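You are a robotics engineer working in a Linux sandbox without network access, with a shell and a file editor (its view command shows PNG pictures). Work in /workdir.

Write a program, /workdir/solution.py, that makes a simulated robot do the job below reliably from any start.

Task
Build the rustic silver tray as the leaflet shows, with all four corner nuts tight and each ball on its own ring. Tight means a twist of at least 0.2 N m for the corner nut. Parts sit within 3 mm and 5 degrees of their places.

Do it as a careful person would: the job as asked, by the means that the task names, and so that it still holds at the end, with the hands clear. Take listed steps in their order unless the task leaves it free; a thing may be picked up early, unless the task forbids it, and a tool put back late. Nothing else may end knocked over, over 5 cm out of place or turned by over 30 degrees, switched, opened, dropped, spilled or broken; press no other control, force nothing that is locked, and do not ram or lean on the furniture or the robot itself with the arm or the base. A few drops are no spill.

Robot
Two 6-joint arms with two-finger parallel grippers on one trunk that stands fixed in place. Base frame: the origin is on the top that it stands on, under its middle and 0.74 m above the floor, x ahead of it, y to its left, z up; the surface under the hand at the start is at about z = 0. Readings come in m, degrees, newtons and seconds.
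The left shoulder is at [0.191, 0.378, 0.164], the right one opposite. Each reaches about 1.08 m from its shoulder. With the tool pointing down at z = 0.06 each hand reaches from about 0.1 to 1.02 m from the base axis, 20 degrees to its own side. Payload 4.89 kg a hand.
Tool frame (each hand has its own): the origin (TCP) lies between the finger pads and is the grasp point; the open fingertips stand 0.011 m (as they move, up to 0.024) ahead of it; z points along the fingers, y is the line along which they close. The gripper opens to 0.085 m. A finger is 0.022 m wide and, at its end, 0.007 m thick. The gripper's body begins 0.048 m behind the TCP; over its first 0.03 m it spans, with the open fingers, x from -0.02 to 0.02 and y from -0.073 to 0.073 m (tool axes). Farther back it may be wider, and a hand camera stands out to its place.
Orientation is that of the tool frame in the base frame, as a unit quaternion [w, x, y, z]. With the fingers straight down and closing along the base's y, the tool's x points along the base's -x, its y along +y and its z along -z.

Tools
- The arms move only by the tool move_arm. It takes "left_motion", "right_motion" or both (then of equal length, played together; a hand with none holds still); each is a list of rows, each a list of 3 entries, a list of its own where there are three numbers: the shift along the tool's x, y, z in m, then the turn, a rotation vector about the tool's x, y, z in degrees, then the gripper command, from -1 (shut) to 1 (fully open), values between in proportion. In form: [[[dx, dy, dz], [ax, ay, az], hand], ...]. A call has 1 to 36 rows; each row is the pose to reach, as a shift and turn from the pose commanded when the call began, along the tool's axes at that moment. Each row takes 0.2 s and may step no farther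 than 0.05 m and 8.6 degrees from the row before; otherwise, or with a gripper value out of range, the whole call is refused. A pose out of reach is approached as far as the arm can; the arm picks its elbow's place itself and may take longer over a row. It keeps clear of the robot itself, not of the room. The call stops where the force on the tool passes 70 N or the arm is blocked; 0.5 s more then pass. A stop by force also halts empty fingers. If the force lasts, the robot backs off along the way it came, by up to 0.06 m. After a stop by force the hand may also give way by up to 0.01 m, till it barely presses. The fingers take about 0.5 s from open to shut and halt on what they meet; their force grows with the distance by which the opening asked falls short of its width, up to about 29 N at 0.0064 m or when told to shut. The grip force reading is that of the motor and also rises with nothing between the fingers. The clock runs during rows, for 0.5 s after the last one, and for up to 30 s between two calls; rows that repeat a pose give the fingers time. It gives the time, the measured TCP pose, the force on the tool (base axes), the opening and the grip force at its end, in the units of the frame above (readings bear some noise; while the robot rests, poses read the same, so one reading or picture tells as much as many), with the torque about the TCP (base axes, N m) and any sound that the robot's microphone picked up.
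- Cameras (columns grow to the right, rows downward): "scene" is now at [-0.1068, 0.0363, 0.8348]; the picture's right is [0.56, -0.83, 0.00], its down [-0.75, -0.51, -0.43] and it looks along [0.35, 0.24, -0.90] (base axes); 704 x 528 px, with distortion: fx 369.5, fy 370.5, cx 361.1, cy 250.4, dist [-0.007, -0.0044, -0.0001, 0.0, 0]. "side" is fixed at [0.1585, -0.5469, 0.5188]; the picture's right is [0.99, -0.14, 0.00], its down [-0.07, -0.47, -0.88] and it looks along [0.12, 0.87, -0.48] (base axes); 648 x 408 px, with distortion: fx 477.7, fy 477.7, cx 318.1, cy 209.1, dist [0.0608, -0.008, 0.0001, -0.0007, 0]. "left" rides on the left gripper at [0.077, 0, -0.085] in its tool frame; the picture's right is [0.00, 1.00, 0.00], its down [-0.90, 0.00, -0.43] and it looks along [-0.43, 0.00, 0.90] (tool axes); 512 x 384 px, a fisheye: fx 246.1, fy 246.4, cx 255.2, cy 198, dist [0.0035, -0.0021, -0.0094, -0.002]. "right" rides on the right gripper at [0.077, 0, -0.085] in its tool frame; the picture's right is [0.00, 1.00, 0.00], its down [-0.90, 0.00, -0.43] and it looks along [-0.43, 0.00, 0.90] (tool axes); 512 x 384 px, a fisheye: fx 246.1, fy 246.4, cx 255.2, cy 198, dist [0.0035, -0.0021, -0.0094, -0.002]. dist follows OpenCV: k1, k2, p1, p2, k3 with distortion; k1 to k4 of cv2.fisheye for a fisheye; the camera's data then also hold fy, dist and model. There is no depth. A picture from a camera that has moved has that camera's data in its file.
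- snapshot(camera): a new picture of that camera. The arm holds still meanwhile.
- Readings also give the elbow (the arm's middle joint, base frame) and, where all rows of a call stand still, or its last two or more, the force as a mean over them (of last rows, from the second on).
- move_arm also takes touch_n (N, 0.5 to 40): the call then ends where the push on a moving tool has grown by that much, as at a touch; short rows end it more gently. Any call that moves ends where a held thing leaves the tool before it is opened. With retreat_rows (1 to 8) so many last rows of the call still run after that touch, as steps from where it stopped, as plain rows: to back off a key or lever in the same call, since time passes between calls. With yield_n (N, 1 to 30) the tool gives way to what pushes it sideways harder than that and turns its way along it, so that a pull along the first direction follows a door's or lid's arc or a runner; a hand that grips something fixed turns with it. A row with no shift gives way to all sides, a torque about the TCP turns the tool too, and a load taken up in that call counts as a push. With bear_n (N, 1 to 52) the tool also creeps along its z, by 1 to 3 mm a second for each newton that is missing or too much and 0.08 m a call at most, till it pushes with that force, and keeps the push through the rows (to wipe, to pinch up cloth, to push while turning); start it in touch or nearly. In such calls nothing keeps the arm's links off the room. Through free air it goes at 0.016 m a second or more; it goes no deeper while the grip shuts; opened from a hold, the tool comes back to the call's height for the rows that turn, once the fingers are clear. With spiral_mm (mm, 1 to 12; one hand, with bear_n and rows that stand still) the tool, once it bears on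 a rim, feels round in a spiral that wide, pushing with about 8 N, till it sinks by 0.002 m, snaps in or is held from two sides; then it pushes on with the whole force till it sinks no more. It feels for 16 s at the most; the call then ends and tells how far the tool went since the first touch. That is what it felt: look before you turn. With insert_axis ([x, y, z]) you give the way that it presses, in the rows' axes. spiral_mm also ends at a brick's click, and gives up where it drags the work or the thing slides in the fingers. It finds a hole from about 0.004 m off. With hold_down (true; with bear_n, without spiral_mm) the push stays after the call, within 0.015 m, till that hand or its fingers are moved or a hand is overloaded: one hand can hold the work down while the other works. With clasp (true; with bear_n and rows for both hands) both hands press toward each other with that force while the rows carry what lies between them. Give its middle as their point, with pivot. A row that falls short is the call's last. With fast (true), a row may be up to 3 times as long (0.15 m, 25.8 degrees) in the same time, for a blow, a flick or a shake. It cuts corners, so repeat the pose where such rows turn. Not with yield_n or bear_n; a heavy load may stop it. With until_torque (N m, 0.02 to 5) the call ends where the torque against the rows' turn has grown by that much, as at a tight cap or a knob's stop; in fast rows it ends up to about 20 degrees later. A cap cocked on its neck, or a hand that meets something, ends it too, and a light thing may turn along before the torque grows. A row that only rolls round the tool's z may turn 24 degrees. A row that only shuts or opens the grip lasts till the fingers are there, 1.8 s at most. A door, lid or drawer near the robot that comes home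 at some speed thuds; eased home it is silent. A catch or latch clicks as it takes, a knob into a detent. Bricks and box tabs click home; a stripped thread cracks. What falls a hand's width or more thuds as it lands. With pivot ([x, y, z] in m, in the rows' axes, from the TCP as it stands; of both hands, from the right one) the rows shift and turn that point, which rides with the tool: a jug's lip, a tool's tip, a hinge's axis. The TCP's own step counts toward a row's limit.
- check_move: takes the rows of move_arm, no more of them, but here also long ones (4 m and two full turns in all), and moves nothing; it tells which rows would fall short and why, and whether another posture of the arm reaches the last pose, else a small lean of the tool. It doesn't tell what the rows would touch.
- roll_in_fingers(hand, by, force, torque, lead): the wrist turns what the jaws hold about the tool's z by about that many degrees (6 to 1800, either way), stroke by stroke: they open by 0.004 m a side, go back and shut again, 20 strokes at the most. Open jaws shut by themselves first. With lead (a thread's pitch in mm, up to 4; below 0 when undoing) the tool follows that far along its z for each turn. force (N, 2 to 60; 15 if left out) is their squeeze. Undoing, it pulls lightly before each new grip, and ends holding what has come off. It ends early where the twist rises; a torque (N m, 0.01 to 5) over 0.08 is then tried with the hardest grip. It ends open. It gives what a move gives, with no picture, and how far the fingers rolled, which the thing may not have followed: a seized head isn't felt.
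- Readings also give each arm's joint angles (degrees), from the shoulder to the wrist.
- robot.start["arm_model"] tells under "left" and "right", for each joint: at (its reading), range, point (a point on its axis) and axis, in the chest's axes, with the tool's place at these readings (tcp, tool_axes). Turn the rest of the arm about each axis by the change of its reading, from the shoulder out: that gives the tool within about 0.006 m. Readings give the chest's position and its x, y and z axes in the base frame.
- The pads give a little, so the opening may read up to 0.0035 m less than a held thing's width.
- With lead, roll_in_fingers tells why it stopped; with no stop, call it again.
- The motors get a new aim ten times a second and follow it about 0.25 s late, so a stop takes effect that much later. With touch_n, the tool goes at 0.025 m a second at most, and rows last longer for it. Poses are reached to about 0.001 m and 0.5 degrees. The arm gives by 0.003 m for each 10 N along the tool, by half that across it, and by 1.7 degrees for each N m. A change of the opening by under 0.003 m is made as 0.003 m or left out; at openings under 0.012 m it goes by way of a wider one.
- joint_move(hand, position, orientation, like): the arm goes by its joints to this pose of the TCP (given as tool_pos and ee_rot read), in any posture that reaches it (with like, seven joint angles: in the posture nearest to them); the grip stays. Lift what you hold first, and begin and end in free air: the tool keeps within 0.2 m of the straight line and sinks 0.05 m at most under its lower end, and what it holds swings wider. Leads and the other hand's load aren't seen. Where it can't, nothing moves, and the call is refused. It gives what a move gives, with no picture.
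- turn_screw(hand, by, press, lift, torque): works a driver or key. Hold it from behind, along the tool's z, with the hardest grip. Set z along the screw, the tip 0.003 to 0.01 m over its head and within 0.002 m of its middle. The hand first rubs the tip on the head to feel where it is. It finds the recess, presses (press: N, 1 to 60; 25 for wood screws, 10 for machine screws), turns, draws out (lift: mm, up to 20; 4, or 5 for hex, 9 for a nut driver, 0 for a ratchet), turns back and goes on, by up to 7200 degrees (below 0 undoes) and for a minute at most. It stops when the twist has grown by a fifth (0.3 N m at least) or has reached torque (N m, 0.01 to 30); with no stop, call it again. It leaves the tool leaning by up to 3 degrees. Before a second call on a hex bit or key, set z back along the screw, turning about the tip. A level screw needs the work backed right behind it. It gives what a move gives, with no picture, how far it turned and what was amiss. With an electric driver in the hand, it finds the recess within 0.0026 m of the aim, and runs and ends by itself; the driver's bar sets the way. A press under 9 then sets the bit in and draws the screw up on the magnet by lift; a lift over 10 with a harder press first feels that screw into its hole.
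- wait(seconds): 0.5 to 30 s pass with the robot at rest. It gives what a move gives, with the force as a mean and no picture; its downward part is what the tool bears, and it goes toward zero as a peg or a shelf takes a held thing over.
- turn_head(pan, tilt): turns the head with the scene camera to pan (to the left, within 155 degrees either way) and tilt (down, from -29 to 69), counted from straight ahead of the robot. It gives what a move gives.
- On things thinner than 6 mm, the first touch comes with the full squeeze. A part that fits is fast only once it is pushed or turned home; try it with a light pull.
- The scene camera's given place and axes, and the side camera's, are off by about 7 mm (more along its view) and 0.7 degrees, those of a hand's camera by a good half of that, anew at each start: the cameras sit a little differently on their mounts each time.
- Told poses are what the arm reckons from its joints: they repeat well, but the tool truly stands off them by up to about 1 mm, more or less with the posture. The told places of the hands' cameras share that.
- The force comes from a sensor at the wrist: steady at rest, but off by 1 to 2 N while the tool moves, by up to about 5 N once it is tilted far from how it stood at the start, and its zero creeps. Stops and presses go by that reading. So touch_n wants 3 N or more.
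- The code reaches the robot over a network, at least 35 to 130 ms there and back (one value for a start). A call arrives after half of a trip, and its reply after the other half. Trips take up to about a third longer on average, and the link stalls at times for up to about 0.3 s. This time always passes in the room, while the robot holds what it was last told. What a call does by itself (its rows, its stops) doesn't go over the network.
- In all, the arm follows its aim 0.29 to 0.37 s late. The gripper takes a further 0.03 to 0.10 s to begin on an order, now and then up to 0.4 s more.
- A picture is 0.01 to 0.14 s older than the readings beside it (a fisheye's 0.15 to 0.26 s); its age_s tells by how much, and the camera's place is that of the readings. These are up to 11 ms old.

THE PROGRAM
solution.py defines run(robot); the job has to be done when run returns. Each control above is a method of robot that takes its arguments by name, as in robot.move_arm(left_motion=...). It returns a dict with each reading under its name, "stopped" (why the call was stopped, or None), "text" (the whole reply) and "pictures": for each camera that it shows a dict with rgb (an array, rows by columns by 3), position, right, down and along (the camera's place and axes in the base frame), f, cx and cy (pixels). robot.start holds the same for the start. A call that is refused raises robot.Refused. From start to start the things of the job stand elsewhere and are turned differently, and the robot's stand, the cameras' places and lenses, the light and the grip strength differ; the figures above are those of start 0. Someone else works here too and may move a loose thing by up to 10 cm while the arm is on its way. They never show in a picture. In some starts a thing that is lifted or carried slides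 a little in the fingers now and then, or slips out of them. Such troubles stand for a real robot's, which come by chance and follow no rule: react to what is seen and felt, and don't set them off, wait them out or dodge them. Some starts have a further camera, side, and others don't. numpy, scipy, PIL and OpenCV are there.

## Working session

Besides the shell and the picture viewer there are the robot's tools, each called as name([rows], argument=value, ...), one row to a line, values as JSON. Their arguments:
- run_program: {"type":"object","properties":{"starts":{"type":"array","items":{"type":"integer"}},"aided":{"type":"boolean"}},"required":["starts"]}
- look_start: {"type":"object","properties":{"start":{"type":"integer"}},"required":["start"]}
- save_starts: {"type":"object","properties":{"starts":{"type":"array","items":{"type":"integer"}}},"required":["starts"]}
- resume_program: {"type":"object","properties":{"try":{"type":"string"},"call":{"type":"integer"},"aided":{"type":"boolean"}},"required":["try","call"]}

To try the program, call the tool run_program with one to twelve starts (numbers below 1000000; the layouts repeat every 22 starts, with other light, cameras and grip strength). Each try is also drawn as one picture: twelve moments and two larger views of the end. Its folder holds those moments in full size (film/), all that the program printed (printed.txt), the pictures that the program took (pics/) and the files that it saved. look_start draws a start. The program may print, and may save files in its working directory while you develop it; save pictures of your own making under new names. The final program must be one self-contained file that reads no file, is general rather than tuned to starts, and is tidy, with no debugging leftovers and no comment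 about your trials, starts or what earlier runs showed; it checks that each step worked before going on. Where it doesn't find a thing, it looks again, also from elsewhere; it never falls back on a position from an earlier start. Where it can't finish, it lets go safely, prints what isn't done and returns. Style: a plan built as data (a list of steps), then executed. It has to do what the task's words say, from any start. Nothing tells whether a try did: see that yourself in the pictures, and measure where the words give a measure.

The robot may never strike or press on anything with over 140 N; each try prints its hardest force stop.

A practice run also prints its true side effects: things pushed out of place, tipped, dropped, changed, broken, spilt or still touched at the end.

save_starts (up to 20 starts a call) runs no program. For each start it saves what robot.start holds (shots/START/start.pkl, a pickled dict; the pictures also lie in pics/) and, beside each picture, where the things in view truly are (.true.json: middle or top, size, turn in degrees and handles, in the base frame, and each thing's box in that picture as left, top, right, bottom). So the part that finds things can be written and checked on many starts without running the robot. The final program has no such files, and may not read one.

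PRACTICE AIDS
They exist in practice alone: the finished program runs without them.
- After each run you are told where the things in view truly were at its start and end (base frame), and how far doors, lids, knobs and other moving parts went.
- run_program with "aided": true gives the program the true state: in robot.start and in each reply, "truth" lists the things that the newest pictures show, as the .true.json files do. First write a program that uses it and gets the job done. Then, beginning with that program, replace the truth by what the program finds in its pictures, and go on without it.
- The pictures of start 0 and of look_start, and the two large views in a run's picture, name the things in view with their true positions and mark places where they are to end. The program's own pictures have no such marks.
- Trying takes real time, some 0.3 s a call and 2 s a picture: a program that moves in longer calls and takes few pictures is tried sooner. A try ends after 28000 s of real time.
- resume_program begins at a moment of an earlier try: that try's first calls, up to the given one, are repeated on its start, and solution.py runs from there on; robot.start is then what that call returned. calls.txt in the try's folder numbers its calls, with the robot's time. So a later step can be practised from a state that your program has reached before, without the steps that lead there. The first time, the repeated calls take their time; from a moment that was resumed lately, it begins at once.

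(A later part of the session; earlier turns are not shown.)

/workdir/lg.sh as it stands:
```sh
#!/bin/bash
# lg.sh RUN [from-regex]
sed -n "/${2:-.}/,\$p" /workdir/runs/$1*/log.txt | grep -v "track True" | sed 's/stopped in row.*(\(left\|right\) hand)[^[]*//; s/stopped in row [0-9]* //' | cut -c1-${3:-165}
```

run_program(starts=[0,7,8,10,17,61,3,23], aided=true)

```text
start 0: the program ran to its end; ended at 2666 s after 1172 calls; force stops 0; side effects: none; picture: runs/028_start0/film.png
truly, at the start (base frame, m): plank floor middle [0.296, 0.332, 0.035], turned -89.0 degrees; long slat middle [0.318, 0.53, 0.014], turned 0.0 degrees; long slat middle [0.318, 0.576, 0.014], turned 0.0 degrees; long slat middle [0.318, 0.622, 0.014], turned 0.0 degrees; long slat middle [0.318, 0.668, 0.014], turned 0.0 degrees; short slat middle [0.303, 0.714, 0.014], turned 0.0 degrees; short slat middle [0.353, 0.778, 0.014], turned 174.0 degrees; tray handle middle [0.303, 0.132, 0.03], turned 0.0 degrees; tray handle middle [0.303, 0.082, 0.03], turned 0.0 degrees; ball ring middle [0.177, -0.024, 0.016], turned 119.0 degrees; white plastered ball middle [0.208, -0.093, 0.033], turned -90.0 degrees; ball ring middle [0.299, -0.029, 0.016], turned -90.0 degrees; large silver ball middle [0.281, -0.093, 0.039], turned -90.0 degrees; ball ring middle [0.372, -0.029, 0.016], turned -90.0 degrees; small silver ball middle [0.354, -0.093, 0.029], turned -90.0 degrees; ball ring middle [0.445, -0.029, 0.016], turned -90.0 degrees
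truly, at the end (base frame, m): plank floor middle [0.369, 0.344, 0.035], turned -92.0 degrees; long slat middle [0.295, 0.346, 0.042], turned -92.0 degrees; long slat middle [0.444, 0.341, 0.042], turned 88.0 degrees; long slat middle [0.444, 0.341, 0.018], turned 88.0 degrees; long slat middle [0.295, 0.346, 0.018], turned 88.0 degrees; short slat middle [0.365, 0.219, 0.03], turned -2.0 degrees; short slat middle [0.374, 0.469, 0.03], turned -2.0 degrees; tray handle middle [0.366, 0.219, 0.07], turned -2.0 degrees; tray handle middle [0.373, 0.469, 0.07], turned 178.0 degrees; ball ring middle [0.384, 0.426, 0.02], turned -122.0 degrees; white plastered ball middle [0.384, 0.426, 0.044], turned -2.0 degrees; ball ring middle [0.389, 0.315, 0.02], turned -167.0 degrees; large silver ball middle [0.349, 0.371, 0.051], turned -77.0 degrees; ball ring middle [0.349, 0.371, 0.02], turned -107.0 degrees; small silver ball middle [0.354, -0.093, 0.029], turned -90.0 degrees; ball ring middle [0.355, 0.261, 0.02], turned 163.0 degrees
655 large silver ball: the large silver ball does not sit at its
728 large silver ball: no loose large silver ball is in sight
802 large silver ball: no loose large silver ball is in sight
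876 large silver ball: no loose large silver ball is in sight
950 large silver ball: no loose large silver ball is in sight
1024 large silver ball: no loose large silver ball is in sight
1098 large silver ball: no loose large silver ball is in sight
1172 large silver ball: no loose large silver ball is in sight
FAILED at 19 large silver ball
real 2432

start 7: the program ran to its end; ended at 2377 s after 773 calls; force stops 0; side effects: none; picture: runs/028_start7/film.png
truly, at the start (base frame, m): plank floor middle [0.247, 0.333, 0.035], turned -91.0 degrees; long slat middle [0.268, 0.53, 0.014], turned 0.0 degrees; long slat middle [0.268, 0.576, 0.014], turned 0.0 degrees; long slat middle [0.268, 0.622, 0.014], turned 0.0 degrees; long slat middle [0.268, 0.668, 0.014], turned 0.0 degrees; short slat middle [0.253, 0.714, 0.014], turned 0.0 degrees; short slat middle [0.315, 0.779, 0.014], turned 17.0 degrees; tray handle middle [0.253, 0.132, 0.03], turned 0.0 degrees; tray handle middle [0.253, 0.082, 0.03], turned 0.0 degrees; ball ring middle [0.185, 0.039, 0.016], turned 92.0 degrees; white plastered ball middle [0.158, -0.093, 0.033], turned -90.0 degrees; ball ring middle [0.2, -0.028, 0.016], turned 105.0 degrees; large silver ball middle [0.231, -0.093, 0.039], turned -90.0 degrees; ball ring middle [0.322, -0.029, 0.016], turned -90.0 degrees; small silver ball middle [0.304, -0.093, 0.029], turned -90.0 degrees; ball ring middle [0.395, -0.029, 0.016], turned -90.0 degrees
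truly, at the end (base frame, m): plank floor middle [0.342, 0.317, 0.035], turned -90.0 degrees; long slat middle [0.417, 0.317, 0.042], turned 90.0 degrees; long slat middle [0.267, 0.318, 0.042], turned -90.0 degrees; long slat middle [0.417, 0.317, 0.018], turned 90.0 degrees; long slat middle [0.266, 0.318, 0.018], turned 90.0 degrees; short slat middle [0.342, 0.442, 0.03], turned 180.0 degrees; short slat middle [0.342, 0.192, 0.03], turned 0.0 degrees; tray handle middle [0.341, 0.192, 0.07], turned 0.0 degrees; tray handle middle [0.342, 0.442, 0.07], turned 0.0 degrees; ball ring middle [0.185, 0.039, 0.016], turned 92.0 degrees; white plastered ball middle [0.158, -0.093, 0.033], turned -90.0 degrees; ball ring middle [0.2, -0.028, 0.016], turned 105.0 degrees; large silver ball middle [0.231, -0.093, 0.039], turned -90.0 degrees; ball ring middle [0.322, -0.029, 0.016], turned -90.0 degrees; small silver ball middle [0.304, -0.093, 0.029], turned -90.0 degrees; ball ring middle [0.395, -0.029, 0.016], turned -90.0 degrees
256 layer 4: handle 2: the handle does not sit at its place
329 layer 4: handle 2: no loose handle is in sight
403 layer 4: handle 2: no loose handle is in sight
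477 layer 4: handle 2: no loose handle is in sight
551 layer 4: handle 2: no loose handle is in sight
625 layer 4: handle 2: no loose handle is in sight
699 layer 4: handle 2: no loose handle is in sight
773 layer 4: handle 2: no loose handle is in sight
FAILED at 9 layer 4: handle 2
real 2702

start 8: the program ran to its end; ended at 2761 s after 1212 calls; force stops 0; side effects: none; picture: runs/028_start8/film.png
truly, at the start (base frame, m): plank floor middle [0.311, -0.226, 0.035], turned -163.0 degrees; long slat middle [0.368, -0.024, 0.014], turned 1.0 degrees; long slat middle [0.367, 0.022, 0.014], turned 1.0 degrees; long slat middle [0.366, 0.068, 0.014], turned 1.0 degrees; long slat middle [0.365, 0.114, 0.014], turned 1.0 degrees; short slat middle [0.349, 0.16, 0.014], turned 1.0 degrees; short slat middle [0.349, 0.206, 0.014], turned 1.0 degrees; tray handle middle [0.353, -0.418, 0.03], turned 0.0 degrees; tray handle middle [0.353, -0.468, 0.03], turned 0.0 degrees; ball ring middle [0.227, -0.559, 0.016], turned -90.0 degrees; white plastered ball middle [0.258, -0.643, 0.033], turned -90.0 degrees; ball ring middle [0.489, -0.472, 0.016], turned 83.0 degrees; large silver ball middle [0.331, -0.643, 0.039], turned -90.0 degrees; ball ring middle [0.422, -0.579, 0.016], turned -90.0 degrees; small silver ball middle [0.404, -0.643, 0.029], turned -90.0 degrees; ball ring middle [0.495, -0.579, 0.016], turned -90.0 degrees
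truly, at the end (base frame, m): plank floor middle [0.36, -0.216, 0.035], turned 155.0 degrees; long slat middle [0.392, -0.149, 0.042], turned -26.0 degrees; long slat middle [0.327, -0.283, 0.042], turned -26.0 degrees; long slat middle [0.391, -0.148, 0.018], turned 155.0 degrees; long slat middle [0.327, -0.283, 0.018], turned 154.0 degrees; short slat middle [0.472, -0.27, 0.03], turned -116.0 degrees; short slat middle [0.247, -0.162, 0.03], turned -116.0 degrees; tray handle middle [0.247, -0.162, 0.07], turned 65.0 degrees; tray handle middle [0.472, -0.27, 0.07], turned -116.0 degrees; ball ring middle [0.428, -0.261, 0.02], turned 94.0 degrees; white plastered ball middle [0.291, -0.17, 0.044], turned 65.0 degrees; ball ring middle [0.393, -0.209, 0.02], turned 147.0 degrees; large silver ball middle [0.326, -0.224, 0.051], turned -174.0 degrees; ball ring middle [0.291, -0.17, 0.02], turned 19.0 degrees; small silver ball middle [0.404, -0.643, 0.029], turned -90.0 degrees; ball ring middle [0.326, -0.224, 0.02], turned -11.0 degrees
661 large silver ball: the large silver ball does not sit at its
738 large silver ball: no loose large silver ball is in sight
817 large silver ball: no loose large silver ball is in sight
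896 large silver ball: no loose large silver ball is in sight
975 large silver ball: no loose large silver ball is in sight
1054 large silver ball: no loose large silver ball is in sight
1133 large silver ball: no loose large silver ball is in sight
1212 large silver ball: no loose large silver ball is in sight
FAILED at 19 large silver ball
real 2513

start 10: the program ran to its end; ended at 3347 s after 1343 calls; force stops 0; side effects: tray long0 is still touched; picture: runs/028_start10/film.png
truly, at the start (base frame, m): plank floor middle [0.293, -0.224, 0.035], turned -17.0 degrees; long slat middle [0.368, -0.02, 0.014], turned 0.0 degrees; long slat middle [0.368, 0.026, 0.014], turned 0.0 degrees; long slat middle [0.368, 0.072, 0.014], turned 0.0 degrees; long slat middle [0.368, 0.118, 0.014], turned 0.0 degrees; short slat middle [0.353, 0.164, 0.014], turned 0.0 degrees; short slat middle [0.267, 0.243, 0.01], turned 0.0 degrees; tray handle middle [0.353, -0.418, 0.03], turned 0.0 degrees; tray handle middle [0.353, -0.468, 0.03], turned 0.0 degrees; ball ring middle [0.276, -0.579, 0.016], turned -90.0 degrees; white plastered ball middle [0.229, -0.661, 0.031], turned 56.0 degrees; ball ring middle [0.349, -0.579, 0.016], turned -90.0 degrees; large silver ball middle [0.331, -0.643, 0.039], turned -90.0 degrees; ball ring middle [0.422, -0.579, 0.016], turned -90.0 degrees; small silver ball middle [0.404, -0.643, 0.029], turned -90.0 degrees; ball ring middle [0.495, -0.579, 0.016], turned -90.0 degrees
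truly, at the end (base frame, m): plank floor middle [0.233, -0.136, 0.035], turned -29.0 degrees; long slat middle [0.269, -0.07, 0.042], turned -28.0 degrees; long slat middle [0.197, -0.202, 0.042], turned -28.0 degrees; long slat middle [0.269, -0.069, 0.018], turned 151.0 degrees; long slat middle [0.197, -0.201, 0.018], turned 151.0 degrees; short slat middle [0.342, -0.195, 0.03], turned -119.0 degrees; short slat middle [0.123, -0.076, 0.03], turned -119.0 degrees; tray handle middle [0.123, -0.076, 0.07], turned 61.0 degrees; tray handle middle [0.343, -0.195, 0.07], turned -119.0 degrees; ball ring middle [0.199, -0.141, 0.02], turned -13.0 degrees; white plastered ball middle [0.308, -0.133, 0.035], turned -153.0 degrees; ball ring middle [0.267, -0.129, 0.02], turned 104.0 degrees; large silver ball middle [0.331, -0.643, 0.039], turned -90.0 degrees; ball ring middle [0.167, -0.085, 0.02], turned 32.0 degrees; small silver ball middle [0.404, -0.643, 0.029], turned -90.0 degrees; ball ring middle [0.299, -0.185, 0.02], turned -136.0 degrees
223 layer 4: handle 1: the handle does not sit at its place
264 layer 4: handle 1: the handle does not go over the posts
305 layer 4: handle 1: the handle does not go over the posts
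343 layer 4: handle 2: the handle does not sit at its place
420 layer 4: handle 2: no loose handle is in sight
499 layer 4: handle 2: no loose handle is in sight
578 layer 4: handle 2: no loose handle is in sight
657 layer 4: handle 2: no loose handle is in sight
736 layer 4: handle 2: no loose handle is in sight
1152 white ball: the tray has moved
1180 white ball: the tray has moved
1214 white ball: the white ball does not sit at its place
1246 white ball: the tray has moved
1274 white ball: the place of the white ball is out of reach
1292 white ball: the tray is not in sight
1323 white ball: the fingers met something on the way down to the
1343 white ball: the fingers met something on the way down to the
FAILED at 18 white ball
real 3253

start 17: the program ran to its end; ended at 2788 s after 1210 calls; force stops 0; side effects: tray ball0 broken; picture: runs/028_start17/film.png
truly, at the start (base frame, m): plank floor middle [0.312, 0.328, 0.035], turned -92.0 degrees; long slat middle [0.318, 0.53, 0.014], turned 0.0 degrees; long slat middle [0.318, 0.576, 0.014], turned 0.0 degrees; long slat middle [0.318, 0.622, 0.014], turned 0.0 degrees; long slat middle [0.318, 0.668, 0.014], turned 0.0 degrees; short slat middle [0.303, 0.714, 0.014], turned 0.0 degrees; short slat middle [0.356, 0.801, 0.012], turned 150.0 degrees; tray handle middle [0.303, 0.132, 0.03], turned 0.0 degrees; tray handle middle [0.303, 0.082, 0.03], turned 0.0 degrees; ball ring middle [0.226, -0.029, 0.016], turned -90.0 degrees; white plastered ball middle [0.208, -0.093, 0.033], turned -90.0 degrees; ball ring middle [0.299, -0.029, 0.016], turned -90.0 degrees; large silver ball middle [0.281, -0.093, 0.039], turned -90.0 degrees; ball ring middle [0.372, -0.029, 0.016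], turned -90.0 degrees; small silver ball middle [0.354, -0.093, 0.029], turned -90.0 degrees; ball ring middle [0.434, -0.006, 0.016], turned 165.0 degrees
truly, at the end (base frame, m): plank floor middle [0.394, 0.252, 0.035], turned -91.0 degrees; long slat middle [0.47, 0.251, 0.042], turned 89.0 degrees; long slat middle [0.47, 0.251, 0.018], turned 89.0 degrees; long slat middle [0.319, 0.254, 0.018], turned 89.0 degrees; long slat middle [0.319, 0.254, 0.042], turned -91.0 degrees; short slat middle [0.392, 0.128, 0.03], turned -1.0 degrees; short slat middle [0.397, 0.377, 0.03], turned 179.0 degrees; tray handle middle [0.393, 0.127, 0.07], turned 179.0 degrees; tray handle middle [0.396, 0.377, 0.07], turned -1.0 degrees; ball ring middle [0.408, 0.335, 0.02], turned 72.0 degrees; white plastered ball middle [-8.25, 1.05, -60.74], turned 151.0 degrees; ball ring middle [0.373, 0.28, 0.02], turned -139.0 degrees; large silver ball middle [0.28, -0.134, 0.039], turned -91.0 degrees; ball ring middle [0.38, 0.171, 0.02], turned 164.0 degrees; small silver ball middle [0.353, -0.135, 0.029], turned -91.0 degrees; ball ring middle [0.414, 0.225, 0.02], turned 179.0 degrees
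78 layer 1: long slat 2: the fingers missed the long slat
177 layer 3: long slat 1: the left arm did not get to [0.31 0.32
264 layer 4: handle 1: the handle does not sit at its place
304 layer 4: handle 1: the handle does not go over the posts
339 layer 4: handle 2: the handle does not sit at its place
412 layer 4: handle 2: no loose handle is in sight
816 white ball: the tray has moved
841 white ball: the tray has moved
870 white ball: the tray has moved
900 white ball: the fingers met something on the way down to the
954 white ball: the fingers missed the white ball
1040 white ball: the white ball is never where it was last seen
1122 white ball: the white ball is never where it was last seen
1210 white ball: the white ball is never where it was last seen
FAILED at 18 white ball
real 2183

start 61: the program ran to its end; ended at 1381 s after 488 calls; force stops 0; side effects: none; picture: runs/028_start61/film.png
truly, at the start (base frame, m): plank floor middle [0.312, 0.328, 0.035], turned -92.0 degrees; long slat middle [0.318, 0.53, 0.014], turned 0.0 degrees; long slat middle [0.318, 0.576, 0.014], turned 0.0 degrees; long slat middle [0.318, 0.622, 0.014], turned 0.0 degrees; long slat middle [0.318, 0.668, 0.014], turned 0.0 degrees; short slat middle [0.303, 0.714, 0.014], turned 0.0 degrees; short slat middle [0.356, 0.801, 0.012], turned 150.0 degrees; tray handle middle [0.303, 0.132, 0.03], turned 0.0 degrees; tray handle middle [0.303, 0.082, 0.03], turned 0.0 degrees; ball ring middle [0.226, -0.029, 0.016], turned -90.0 degrees; white plastered ball middle [0.208, -0.093, 0.033], turned -90.0 degrees; ball ring middle [0.299, -0.029, 0.016], turned -90.0 degrees; large silver ball middle [0.281, -0.093, 0.039], turned -90.0 degrees; ball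 ring middle [0.372, -0.029, 0.016], turned -90.0 degrees; small silver ball middle [0.354, -0.093, 0.029], turned -90.0 degrees; ball ring middle [0.434, -0.006, 0.016], turned 165.0 degrees
truly, at the end (base frame, m): plank floor middle [0.387, 0.343, 0.035], turned -92.0 degrees; long slat middle [0.312, 0.345, 0.042], turned 88.0 degrees; long slat middle [0.462, 0.339, 0.042], turned 88.0 degrees; long slat middle [0.312, 0.345, 0.018], turned 88.0 degrees; long slat middle [0.462, 0.339, 0.018], turned 88.0 degrees; short slat middle [0.391, 0.468, 0.03], turned -2.0 degrees; short slat middle [0.382, 0.218, 0.03], turned 178.0 degrees; tray handle middle [0.391, 0.467, 0.07], turned -2.0 degrees; tray handle middle [0.382, 0.218, 0.07], turned -2.0 degrees; ball ring middle [0.226, -0.029, 0.016], turned -90.0 degrees; white plastered ball middle [0.208, -0.093, 0.033], turned -90.0 degrees; ball ring middle [0.299, -0.029, 0.016], turned -90.0 degrees; large silver ball middle [0.281, -0.093, 0.039], turned -90.0 degrees; ball ring middle [0.372, -0.029, 0.016], turned -90.0 degrees; small silver ball middle [0.354, -0.093, 0.029], turned -90.0 degrees; ball ring middle [0.434, -0.006, 0.016], turned 165.0 degrees
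178 layer 3: long slat 2: the left arm did not get to [0.29 0.57
255 layer 4: handle 2: the handle does not sit at its place
328 layer 4: handle 2: no loose handle is in sight
412 cap nut 2: no arm can bring the cap nut to its place
424 cap nut 2: no arm can bring the cap nut to its place
434 cap nut 2: no arm can bring the cap nut to its place
444 cap nut 2: no arm can bring the cap nut to its place
454 cap nut 2: no arm can bring the cap nut to its place
466 cap nut 2: no arm can bring the cap nut to its place
476 cap nut 2: no arm can bring the cap nut to its place
488 cap nut 2: no arm can bring the cap nut to its place
FAILED at 11 cap nut 2
real 2151

start 3: the program ran to its end; ended at 2718 s after 1222 calls; force stops 0; side effects: none; picture: runs/028_start3/film.png
truly, at the start (base frame, m): plank floor middle [0.308, -0.23, 0.035], turned -159.0 degrees; long slat middle [0.368, -0.02, 0.014], turned 0.0 degrees; long slat middle [0.368, 0.026, 0.014], turned 0.0 degrees; long slat middle [0.368, 0.072, 0.014], turned 0.0 degrees; long slat middle [0.368, 0.118, 0.014], turned 0.0 degrees; short slat middle [0.353, 0.164, 0.014], turned 0.0 degrees; short slat middle [0.348, 0.247, 0.012], turned 161.0 degrees; tray handle middle [0.353, -0.418, 0.03], turned 0.0 degrees; tray handle middle [0.353, -0.468, 0.03], turned 0.0 degrees; ball ring middle [0.276, -0.579, 0.016], turned -90.0 degrees; white plastered ball middle [0.258, -0.643, 0.033], turned -90.0 degrees; ball ring middle [0.349, -0.579, 0.016], turned -90.0 degrees; large silver ball middle [0.331, -0.643, 0.039], turned -90.0 degrees; ball ring middle [0.422, -0.579, 0.016], turned -90.0 degrees; small silver ball middle [0.404, -0.643, 0.029], turned -90.0 degrees;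 ball ring middle [0.495, -0.579, 0.016], turned -90.0 degrees
truly, at the end (base frame, m): plank floor middle [0.354, -0.213, 0.035], turned 140.0 degrees; long slat middle [0.306, -0.271, 0.018], turned 140.0 degrees; long slat middle [0.402, -0.155, 0.042], turned -40.0 degrees; long slat middle [0.402, -0.155, 0.018], turned 140.0 degrees; long slat middle [0.306, -0.27, 0.042], turned 141.0 degrees; short slat middle [0.258, -0.133, 0.03], turned 50.0 degrees; short slat middle [0.45, -0.292, 0.03], turned 50.0 degrees; tray handle middle [0.258, -0.132, 0.07], turned 50.0 degrees; tray handle middle [0.45, -0.292, 0.07], turned -130.0 degrees; ball ring middle [0.389, -0.213, 0.02], turned -145.0 degrees; white plastered ball middle [0.299, -0.151, 0.044], turned 50.0 degrees; ball ring middle [0.32, -0.211, 0.02], turned -69.0 degrees; large silver ball middle [0.32, -0.211, 0.051], turned 155.0 degrees; ball ring middle [0.299, -0.151, 0.02], turned 12.0 degrees; small silver ball middle [0.404, -0.643, 0.029], turned -90.0 degrees; ball ring middle [0.409, -0.274, 0.02], turned -145.0 degrees
671 large silver ball: the large silver ball does not sit at its
748 large silver ball: no loose large silver ball is in sight
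827 large silver ball: no loose large silver ball is in sight
906 large silver ball: no loose large silver ball is in sight
985 large silver ball: no loose large silver ball is in sight
1064 large silver ball: no loose large silver ball is in sight
1143 large silver ball: no loose large silver ball is in sight
1222 large silver ball: no loose large silver ball is in sight
FAILED at 19 large silver ball
real 2480

start 23: the program ran to its end; ended at 2773 s after 1194 calls; force stops 0; side effects: none; picture: runs/028_start23/film.png
truly, at the start (base frame, m): plank floor middle [0.322, 0.319, 0.035], turned -8.0 degrees; long slat middle [0.318, 0.53, 0.014], turned 0.0 degrees; long slat middle [0.318, 0.576, 0.014], turned 0.0 degrees; long slat middle [0.318, 0.622, 0.014], turned 0.0 degrees; long slat middle [0.318, 0.668, 0.014], turned 0.0 degrees; short slat middle [0.303, 0.714, 0.014], turned 0.0 degrees; short slat middle [0.277, 0.775, 0.014], turned -173.0 degrees; tray handle middle [0.303, 0.132, 0.03], turned 0.0 degrees; tray handle middle [0.303, 0.082, 0.03], turned 0.0 degrees; ball ring middle [0.226, -0.029, 0.016], turned -90.0 degrees; white plastered ball middle [0.208, -0.093, 0.033], turned -90.0 degrees; ball ring middle [0.299, -0.029, 0.016], turned -90.0 degrees; large silver ball middle [0.281, -0.093, 0.039], turned -90.0 degrees; ball ring middle [0.372, -0.029, 0.016], turned -90.0 degrees; small silver ball middle [0.354, -0.093, 0.029], turned -90.0 degrees; ball ring middle [0.445, -0.029, 0.016], turned -90.0 degrees
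truly, at the end (base frame, m): plank floor middle [0.376, 0.338, 0.035], turned 72.0 degrees; long slat middle [0.447, 0.314, 0.042], turned -108.0 degrees; long slat middle [0.305, 0.362, 0.042], turned -108.0 degrees; long slat middle [0.305, 0.362, 0.018], turned -108.0 degrees; long slat middle [0.447, 0.314, 0.018], turned 72.0 degrees; short slat middle [0.415, 0.456, 0.03], turned -18.0 degrees; short slat middle [0.337, 0.22, 0.03], turned 162.0 degrees; tray handle middle [0.415, 0.456, 0.07], turned -18.0 degrees; tray handle middle [0.338, 0.219, 0.07], turned -18.0 degrees; ball ring middle [0.365, 0.37, 0.02], turned 147.0 degrees; white plastered ball middle [0.34, 0.264, 0.044], turned 162.0 degrees; ball ring middle [0.387, 0.306, 0.02], turned -138.0 degrees; large silver ball middle [0.387, 0.306, 0.051], turned -77.0 degrees; ball ring middle [0.34, 0.264, 0.02], turned 132.0 degrees; small silver ball middle [0.354, -0.093, 0.029], turned -90.0 degrees; ball ring middle [0.413, 0.412, 0.02], turned -33.0 degrees
677 large silver ball: the large silver ball does not sit at its
750 large silver ball: no loose large silver ball is in sight
824 large silver ball: no loose large silver ball is in sight
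898 large silver ball: no loose large silver ball is in sight
972 large silver ball: no loose large silver ball is in sight
1046 large silver ball: no loose large silver ball is in sight
1120 large silver ball: no loose large silver ball is in sight
1194 large silver ball: no loose large silver ball is in sight
FAILED at 19 large silver ball
real 2473
```

```bash
cd /workdir && for s in 0 3 7 8 10 17 23 61; do echo "== $s"; grep -h "sighted\|== step" runs/028_start$s/log.txt | awk '/== step/{printf "\n%s:",$4;n=0} /sighted/{n++; if(n<4) printf " %s %s %s %s;",substr($3,1,1),$5,$6,$7}' | tr '\n' ' ' | cut -c1-520; echo; done; ./lg.sh 028_start0 "step 19" 140 | head -22
```

```text
== 0
 0: 1: 2: 0 0.77 [ 0.55; T 12.7 t0.1 0.77; 3: 1 0.68 [-0.14 -0.69; T 13.6 t0.1 0.68; 4: 0 0.77 [ 0.6; T 25.1 t0.0 0.77; 5: 0 0.72 [-0.07 0.67; T 24.6 t0.3 0.72; 6: 0 0.81 [-0.08 -0.35; T 37.1 t0.2 0.81; 7: 1 0.82 [-0.05 -0.68; T 37.2 t0.1 0.82; 8: 0 0.51 [ 0.28; T 49.3 t0.3 0.51; 9: 1 0.52 [-0.89 0.93; T 48.9 t0.0 0.52; 10: 11: 12: 13: 14: 15: 16: 17: 18: 19: F 23.8 t0.0 0.38; F 24.1 t0.0 0.37; F 23.9 t0.0 0.38;

== 3
 0: 1: 2: 0 0.76 [ 0.22; T 12.6 t0.1 0.76; 3: 0 0.77 [ 0.15; T 13.4 t0.3 0.77; 4: 0 0.68 [-0.82 -0.04; T 24.3 t0.3 0.68; 5: 0 0.78 [-0.19 0.27; T 23.8 t0.1 0.78; 6: 0 0.83 [-0.21 -0.52; T 36.4 t0.0 0.83; 7: 0 0.82 [ 0.29; T 36.1 t0.1 0.82; 8: 0 0.47 [-0.36 -0.34; T 49.2 t0.2 0.47; 9: 0 0.47 [ 0.09; T 47.9 t0.1 0.47; 10: 11: 12: 13: 14: 15: 16: 17: 18: 19: F 23.0 t0.0 0.34; F 23.5 t0.0 0.34; F 23.1 t0.0 0.33;

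== 7
 0: 1: 2: 0 0.73 [-0.13 0.59; T 12.4 t0.3 0.73; 3: 1 0.74 [-0.71 -0.78; T 13.3 t0.1 0.74; 4: 0 0.75 [-0.54 0.46; T 24.4 t0.1 0.75; 5: 1 0.69 [-0.19 1.12; T 24.0 t0.4 0.69; 6: 0 0.77 [ 0.28; T 37.1 t0.1 0.77; 7: 0 0.83 [-0.61 -0.22; T 36.6 t0.0 0.83; 8: 0 0.49 [-0.1 0.48; T 47.9 t0.1 0.49; 9: F 48.4 t0.0 0.36; F 48.3 t0.1 0.37; F 48.0 t0.0 0.35;

== 8
 0: 1: 2: 0 0.81 [-0.35 -0.7; T 13.1 t0.1 0.81; 3: 0 0.79 [ 0.4; T 13.3 t0.1 0.79; 4: 0 0.66 [-0.06 0.89; T 25.2 t0.3 0.66; 5: 0 0.71 [ 0.11; T 24.0 t0.2 0.71; 6: 0 0.80 [-0.14 0.08; T 37.2 t0.1 0.80; 7: 0 0.79 [-0.21 -0.34; T 36.8 t0.1 0.79; 8: 0 0.43 [ 0.09; T 48.6 t0.0 0.43; 9: 0 0.41 [-0.05 0.39; T 47.9 t0.3 0.41; 10: 11: 12: 13: 14: 15: 16: 17: 18: 19: F 23.9 t0.0 0.39; F 23.7 t0.0 0.39; F 23.7 t0.0 0.34;

== 10
 0: 1: 2: 0 0.71 [-0.04 0.15; T 13.1 t0.2 0.71; 3: 0 0.74 [-0.05 -0.3; T 13.5 t0.1 0.74; 4: 1 0.61 [-0.04 0.91; T 25.5 t0.4 0.61; 5: 0 0.67 [-0.16 0.; T 24.7 t0.0 0.67; 6: 0 0.77 [-0.22 -0.3; T 36.9 t0.1 0.77; 7: 0 0.83 [-0.24 -0.32; T 37.2 t0.0 0.83; 8: F 49.2 t0.1 0.39; F 48.8 t0.1 0.39; F 48.8 t0.2 0.38; 9: F 48.5 t0.1 0.37; F 48.6 t0.0 0.35; F 47.8 t0.0 0.40; 10: 11: 12: 13: 14: 15: 16: 17: 18: F 22.1 t0.0 0.25; F 21.2 t0.0 0.19; 6 0.43 [ 0.95;

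== 17
 0: 1: 2: 3 0.54 [-0.53 -1.91; T 13.4 t0.3 0.54; 3: 0 0.75 [0.26 0.47; T 12.5 t0.2 0.75; 4: 0 0.64 [-0.41 -0.18; T 25.0 t0.5 0.64; 5: 0 0.69 [ 0.4; T 24.2 t0.2 0.69; 6: 2 0.40 [-0.14 2.54; F 32.1 t1.6 0.40; 1 0.79 [ 0.32; 7: 0 0.77 [ 0.4; T 37.0 t0.3 0.77; 8: F 48.5 t0.3 0.39; F 48.6 t0.4 0.38; 0 0.41 [ 0.19; 9: F 48.7 t0.2 0.39; F 48.4 t0.1 0.38; 0 0.41 [-0.09 0.19; 10: 11: 12: 13: 14: 15: 16: 17: 18: F 23.3 t0.0 0.20; F 23.3 t0.0 0.15; F 24.3 t0.0 0.23;

== 23
 0: 1: 2: 1 0.67 [ 0.43; T 12.8 t0.2 0.67; 3: 0 0.77 [ 0.14; T 13.0 t0.3 0.77; 4: 0 0.73 [ 0.19; T 24.4 t0.7 0.73; 5: 0 0.74 [-0.05 -0.56; T 24.5 t0.1 0.74; 6: 0 0.76 [ 0.58; T 36.4 t0.1 0.76; 7: 0 0.81 [-0.49 -0.28; T 36.6 t0.3 0.81; 8: 0 0.51 [-0.04 0.48; T 49.6 t0.2 0.51; 9: 1 0.49 [-0.54 -0.81; T 48.9 t0.1 0.49; 10: 11: 12: 13: 14: 15: 16: 17: 18: 19: F 24.0 t0.0 0.37; F 24.2 t0.0 0.38; F 23.8 t0.0 0.33;

== 61
 0: 1: 2: 3 0.54 [-0.18 -1.45; T 13.0 t0.1 0.54; 3: 0 0.73 [ 0.41; T 12.7 t0.3 0.73; 4: 0 0.69 [ 0.33; T 25.0 t0.7 0.69; 5: 0 0.71 [ 0.02; T 25.1 t0.1 0.71; 6: 0 0.78 [ 0.17; T 37.0 t0.1 0.78; 7: 0 0.79 [-0.28 0.3; T 37.2 t0.0 0.79; 8: 0 0.43 [-0.14 -0.4; T 49.0 t0.1 0.43; 9: F 48.9 t0.1 0.39; F 48.8 t0.1 0.38; 0 0.40 [ 0.58; 10: 11:

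[632] == step 19 large silver ball clock 1261.8 real 933
[632] choose large silver ball left cost 0.75 (282.4,-93.4,7.8 y-0.00 t0.0) tool (282.4,-93.4,44.1 y-0.00 t0.0) -> (348.5,370.9,59.1 y13.23 
[636]   examine True (280.4,-92.5,11.2 y-0.00 t0.0) 0.93
[642]   held [-0.43  0.55 35.63  0.   -0.    0.  ] 0.71 gap 0.0555 TRUE-est [-0.9 -0.6  1.5] tilt 0
[642]   carry 0.13
[644]   held [-0.43  0.55 35.63  0.   -0.   -0.  ] 0.71 gap 0.0555 TRUE-est [-0.3 -0.3  1.7] tilt 0
[646]   held [-0.43  0.55 35.63  0.   -0.   -0.  ] 0.71 gap 0.0555 TRUE-est [-0.6 -0.6  1.8] tilt 0
[646]   misfit 0.61 line_up 0.71 [-0.59 -0.18 54.05  0.24  0.09  0.06]
[648]   touch (349.8,370.7,60.8 y13.21 t0.3) dz 12.2
[655]   sighted False z 23.8 t0.0 0.38
[655] ## large silver ball: the large silver ball does not sit at its place
[661]   sighted False z 24.1 t0.0 0.37
[665]   note cap nut on its side(340.1,370.5,48.5 y-60.12 t0.0)0.53 cap nut on its side(347.3,361.4,77.1 y-138.56 t0.0)0.37 cap nut(313.9,24
[669]   note cap nut on its side(339.2,370.1,53.9 y-65.60 t0.0)0.55 cap nut on its side(386.5,418.9,57.3 y94.02 t0.0)0.50 cap nut on its sid
[671]   note small silver ball(353.9,-94.4,6.9 y-0.00 t0.0)0.80
[673]   note 
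[675]   note 
[677]   note 
[679]   note 
[681]   note 
[685]   note small silver ball(356.5,-94.3,6.2 y-0.00 t0.0)0.84
[687]   note small silver ball(354.8,-93.4,7.4 y-0.00 t0.0)0.75
```

```bash
cd /workdir && ls && wc -l src/*.py
```

```text
__pycache__
build.py
dev.py
devrun.py
e1.py
e2.py
ed.py
ev1.py
ev2.py
exp1.py
geo.py
geo2.py
lg.sh
montage.py
off.py
pics
prog.py
runs
shots
show.py
sim1.py
slides.py
solution.py
src
src_v1
st.sh
start0
t1.py
t10.py
t11.py
t2.py
t3.py
t4.py
t5.py
t6.py
t7.py
t8.py
t9.py
v
vf.py
vv.py
x.npy
  300 src/1_parts.py
  282 src/2_vision.py
  199 src/3_arm.py
  130 src/4_grips.py
  244 src/5_bench.py
  470 src/6_skills.py
   60 src/7_plan.py
 1685 total
```

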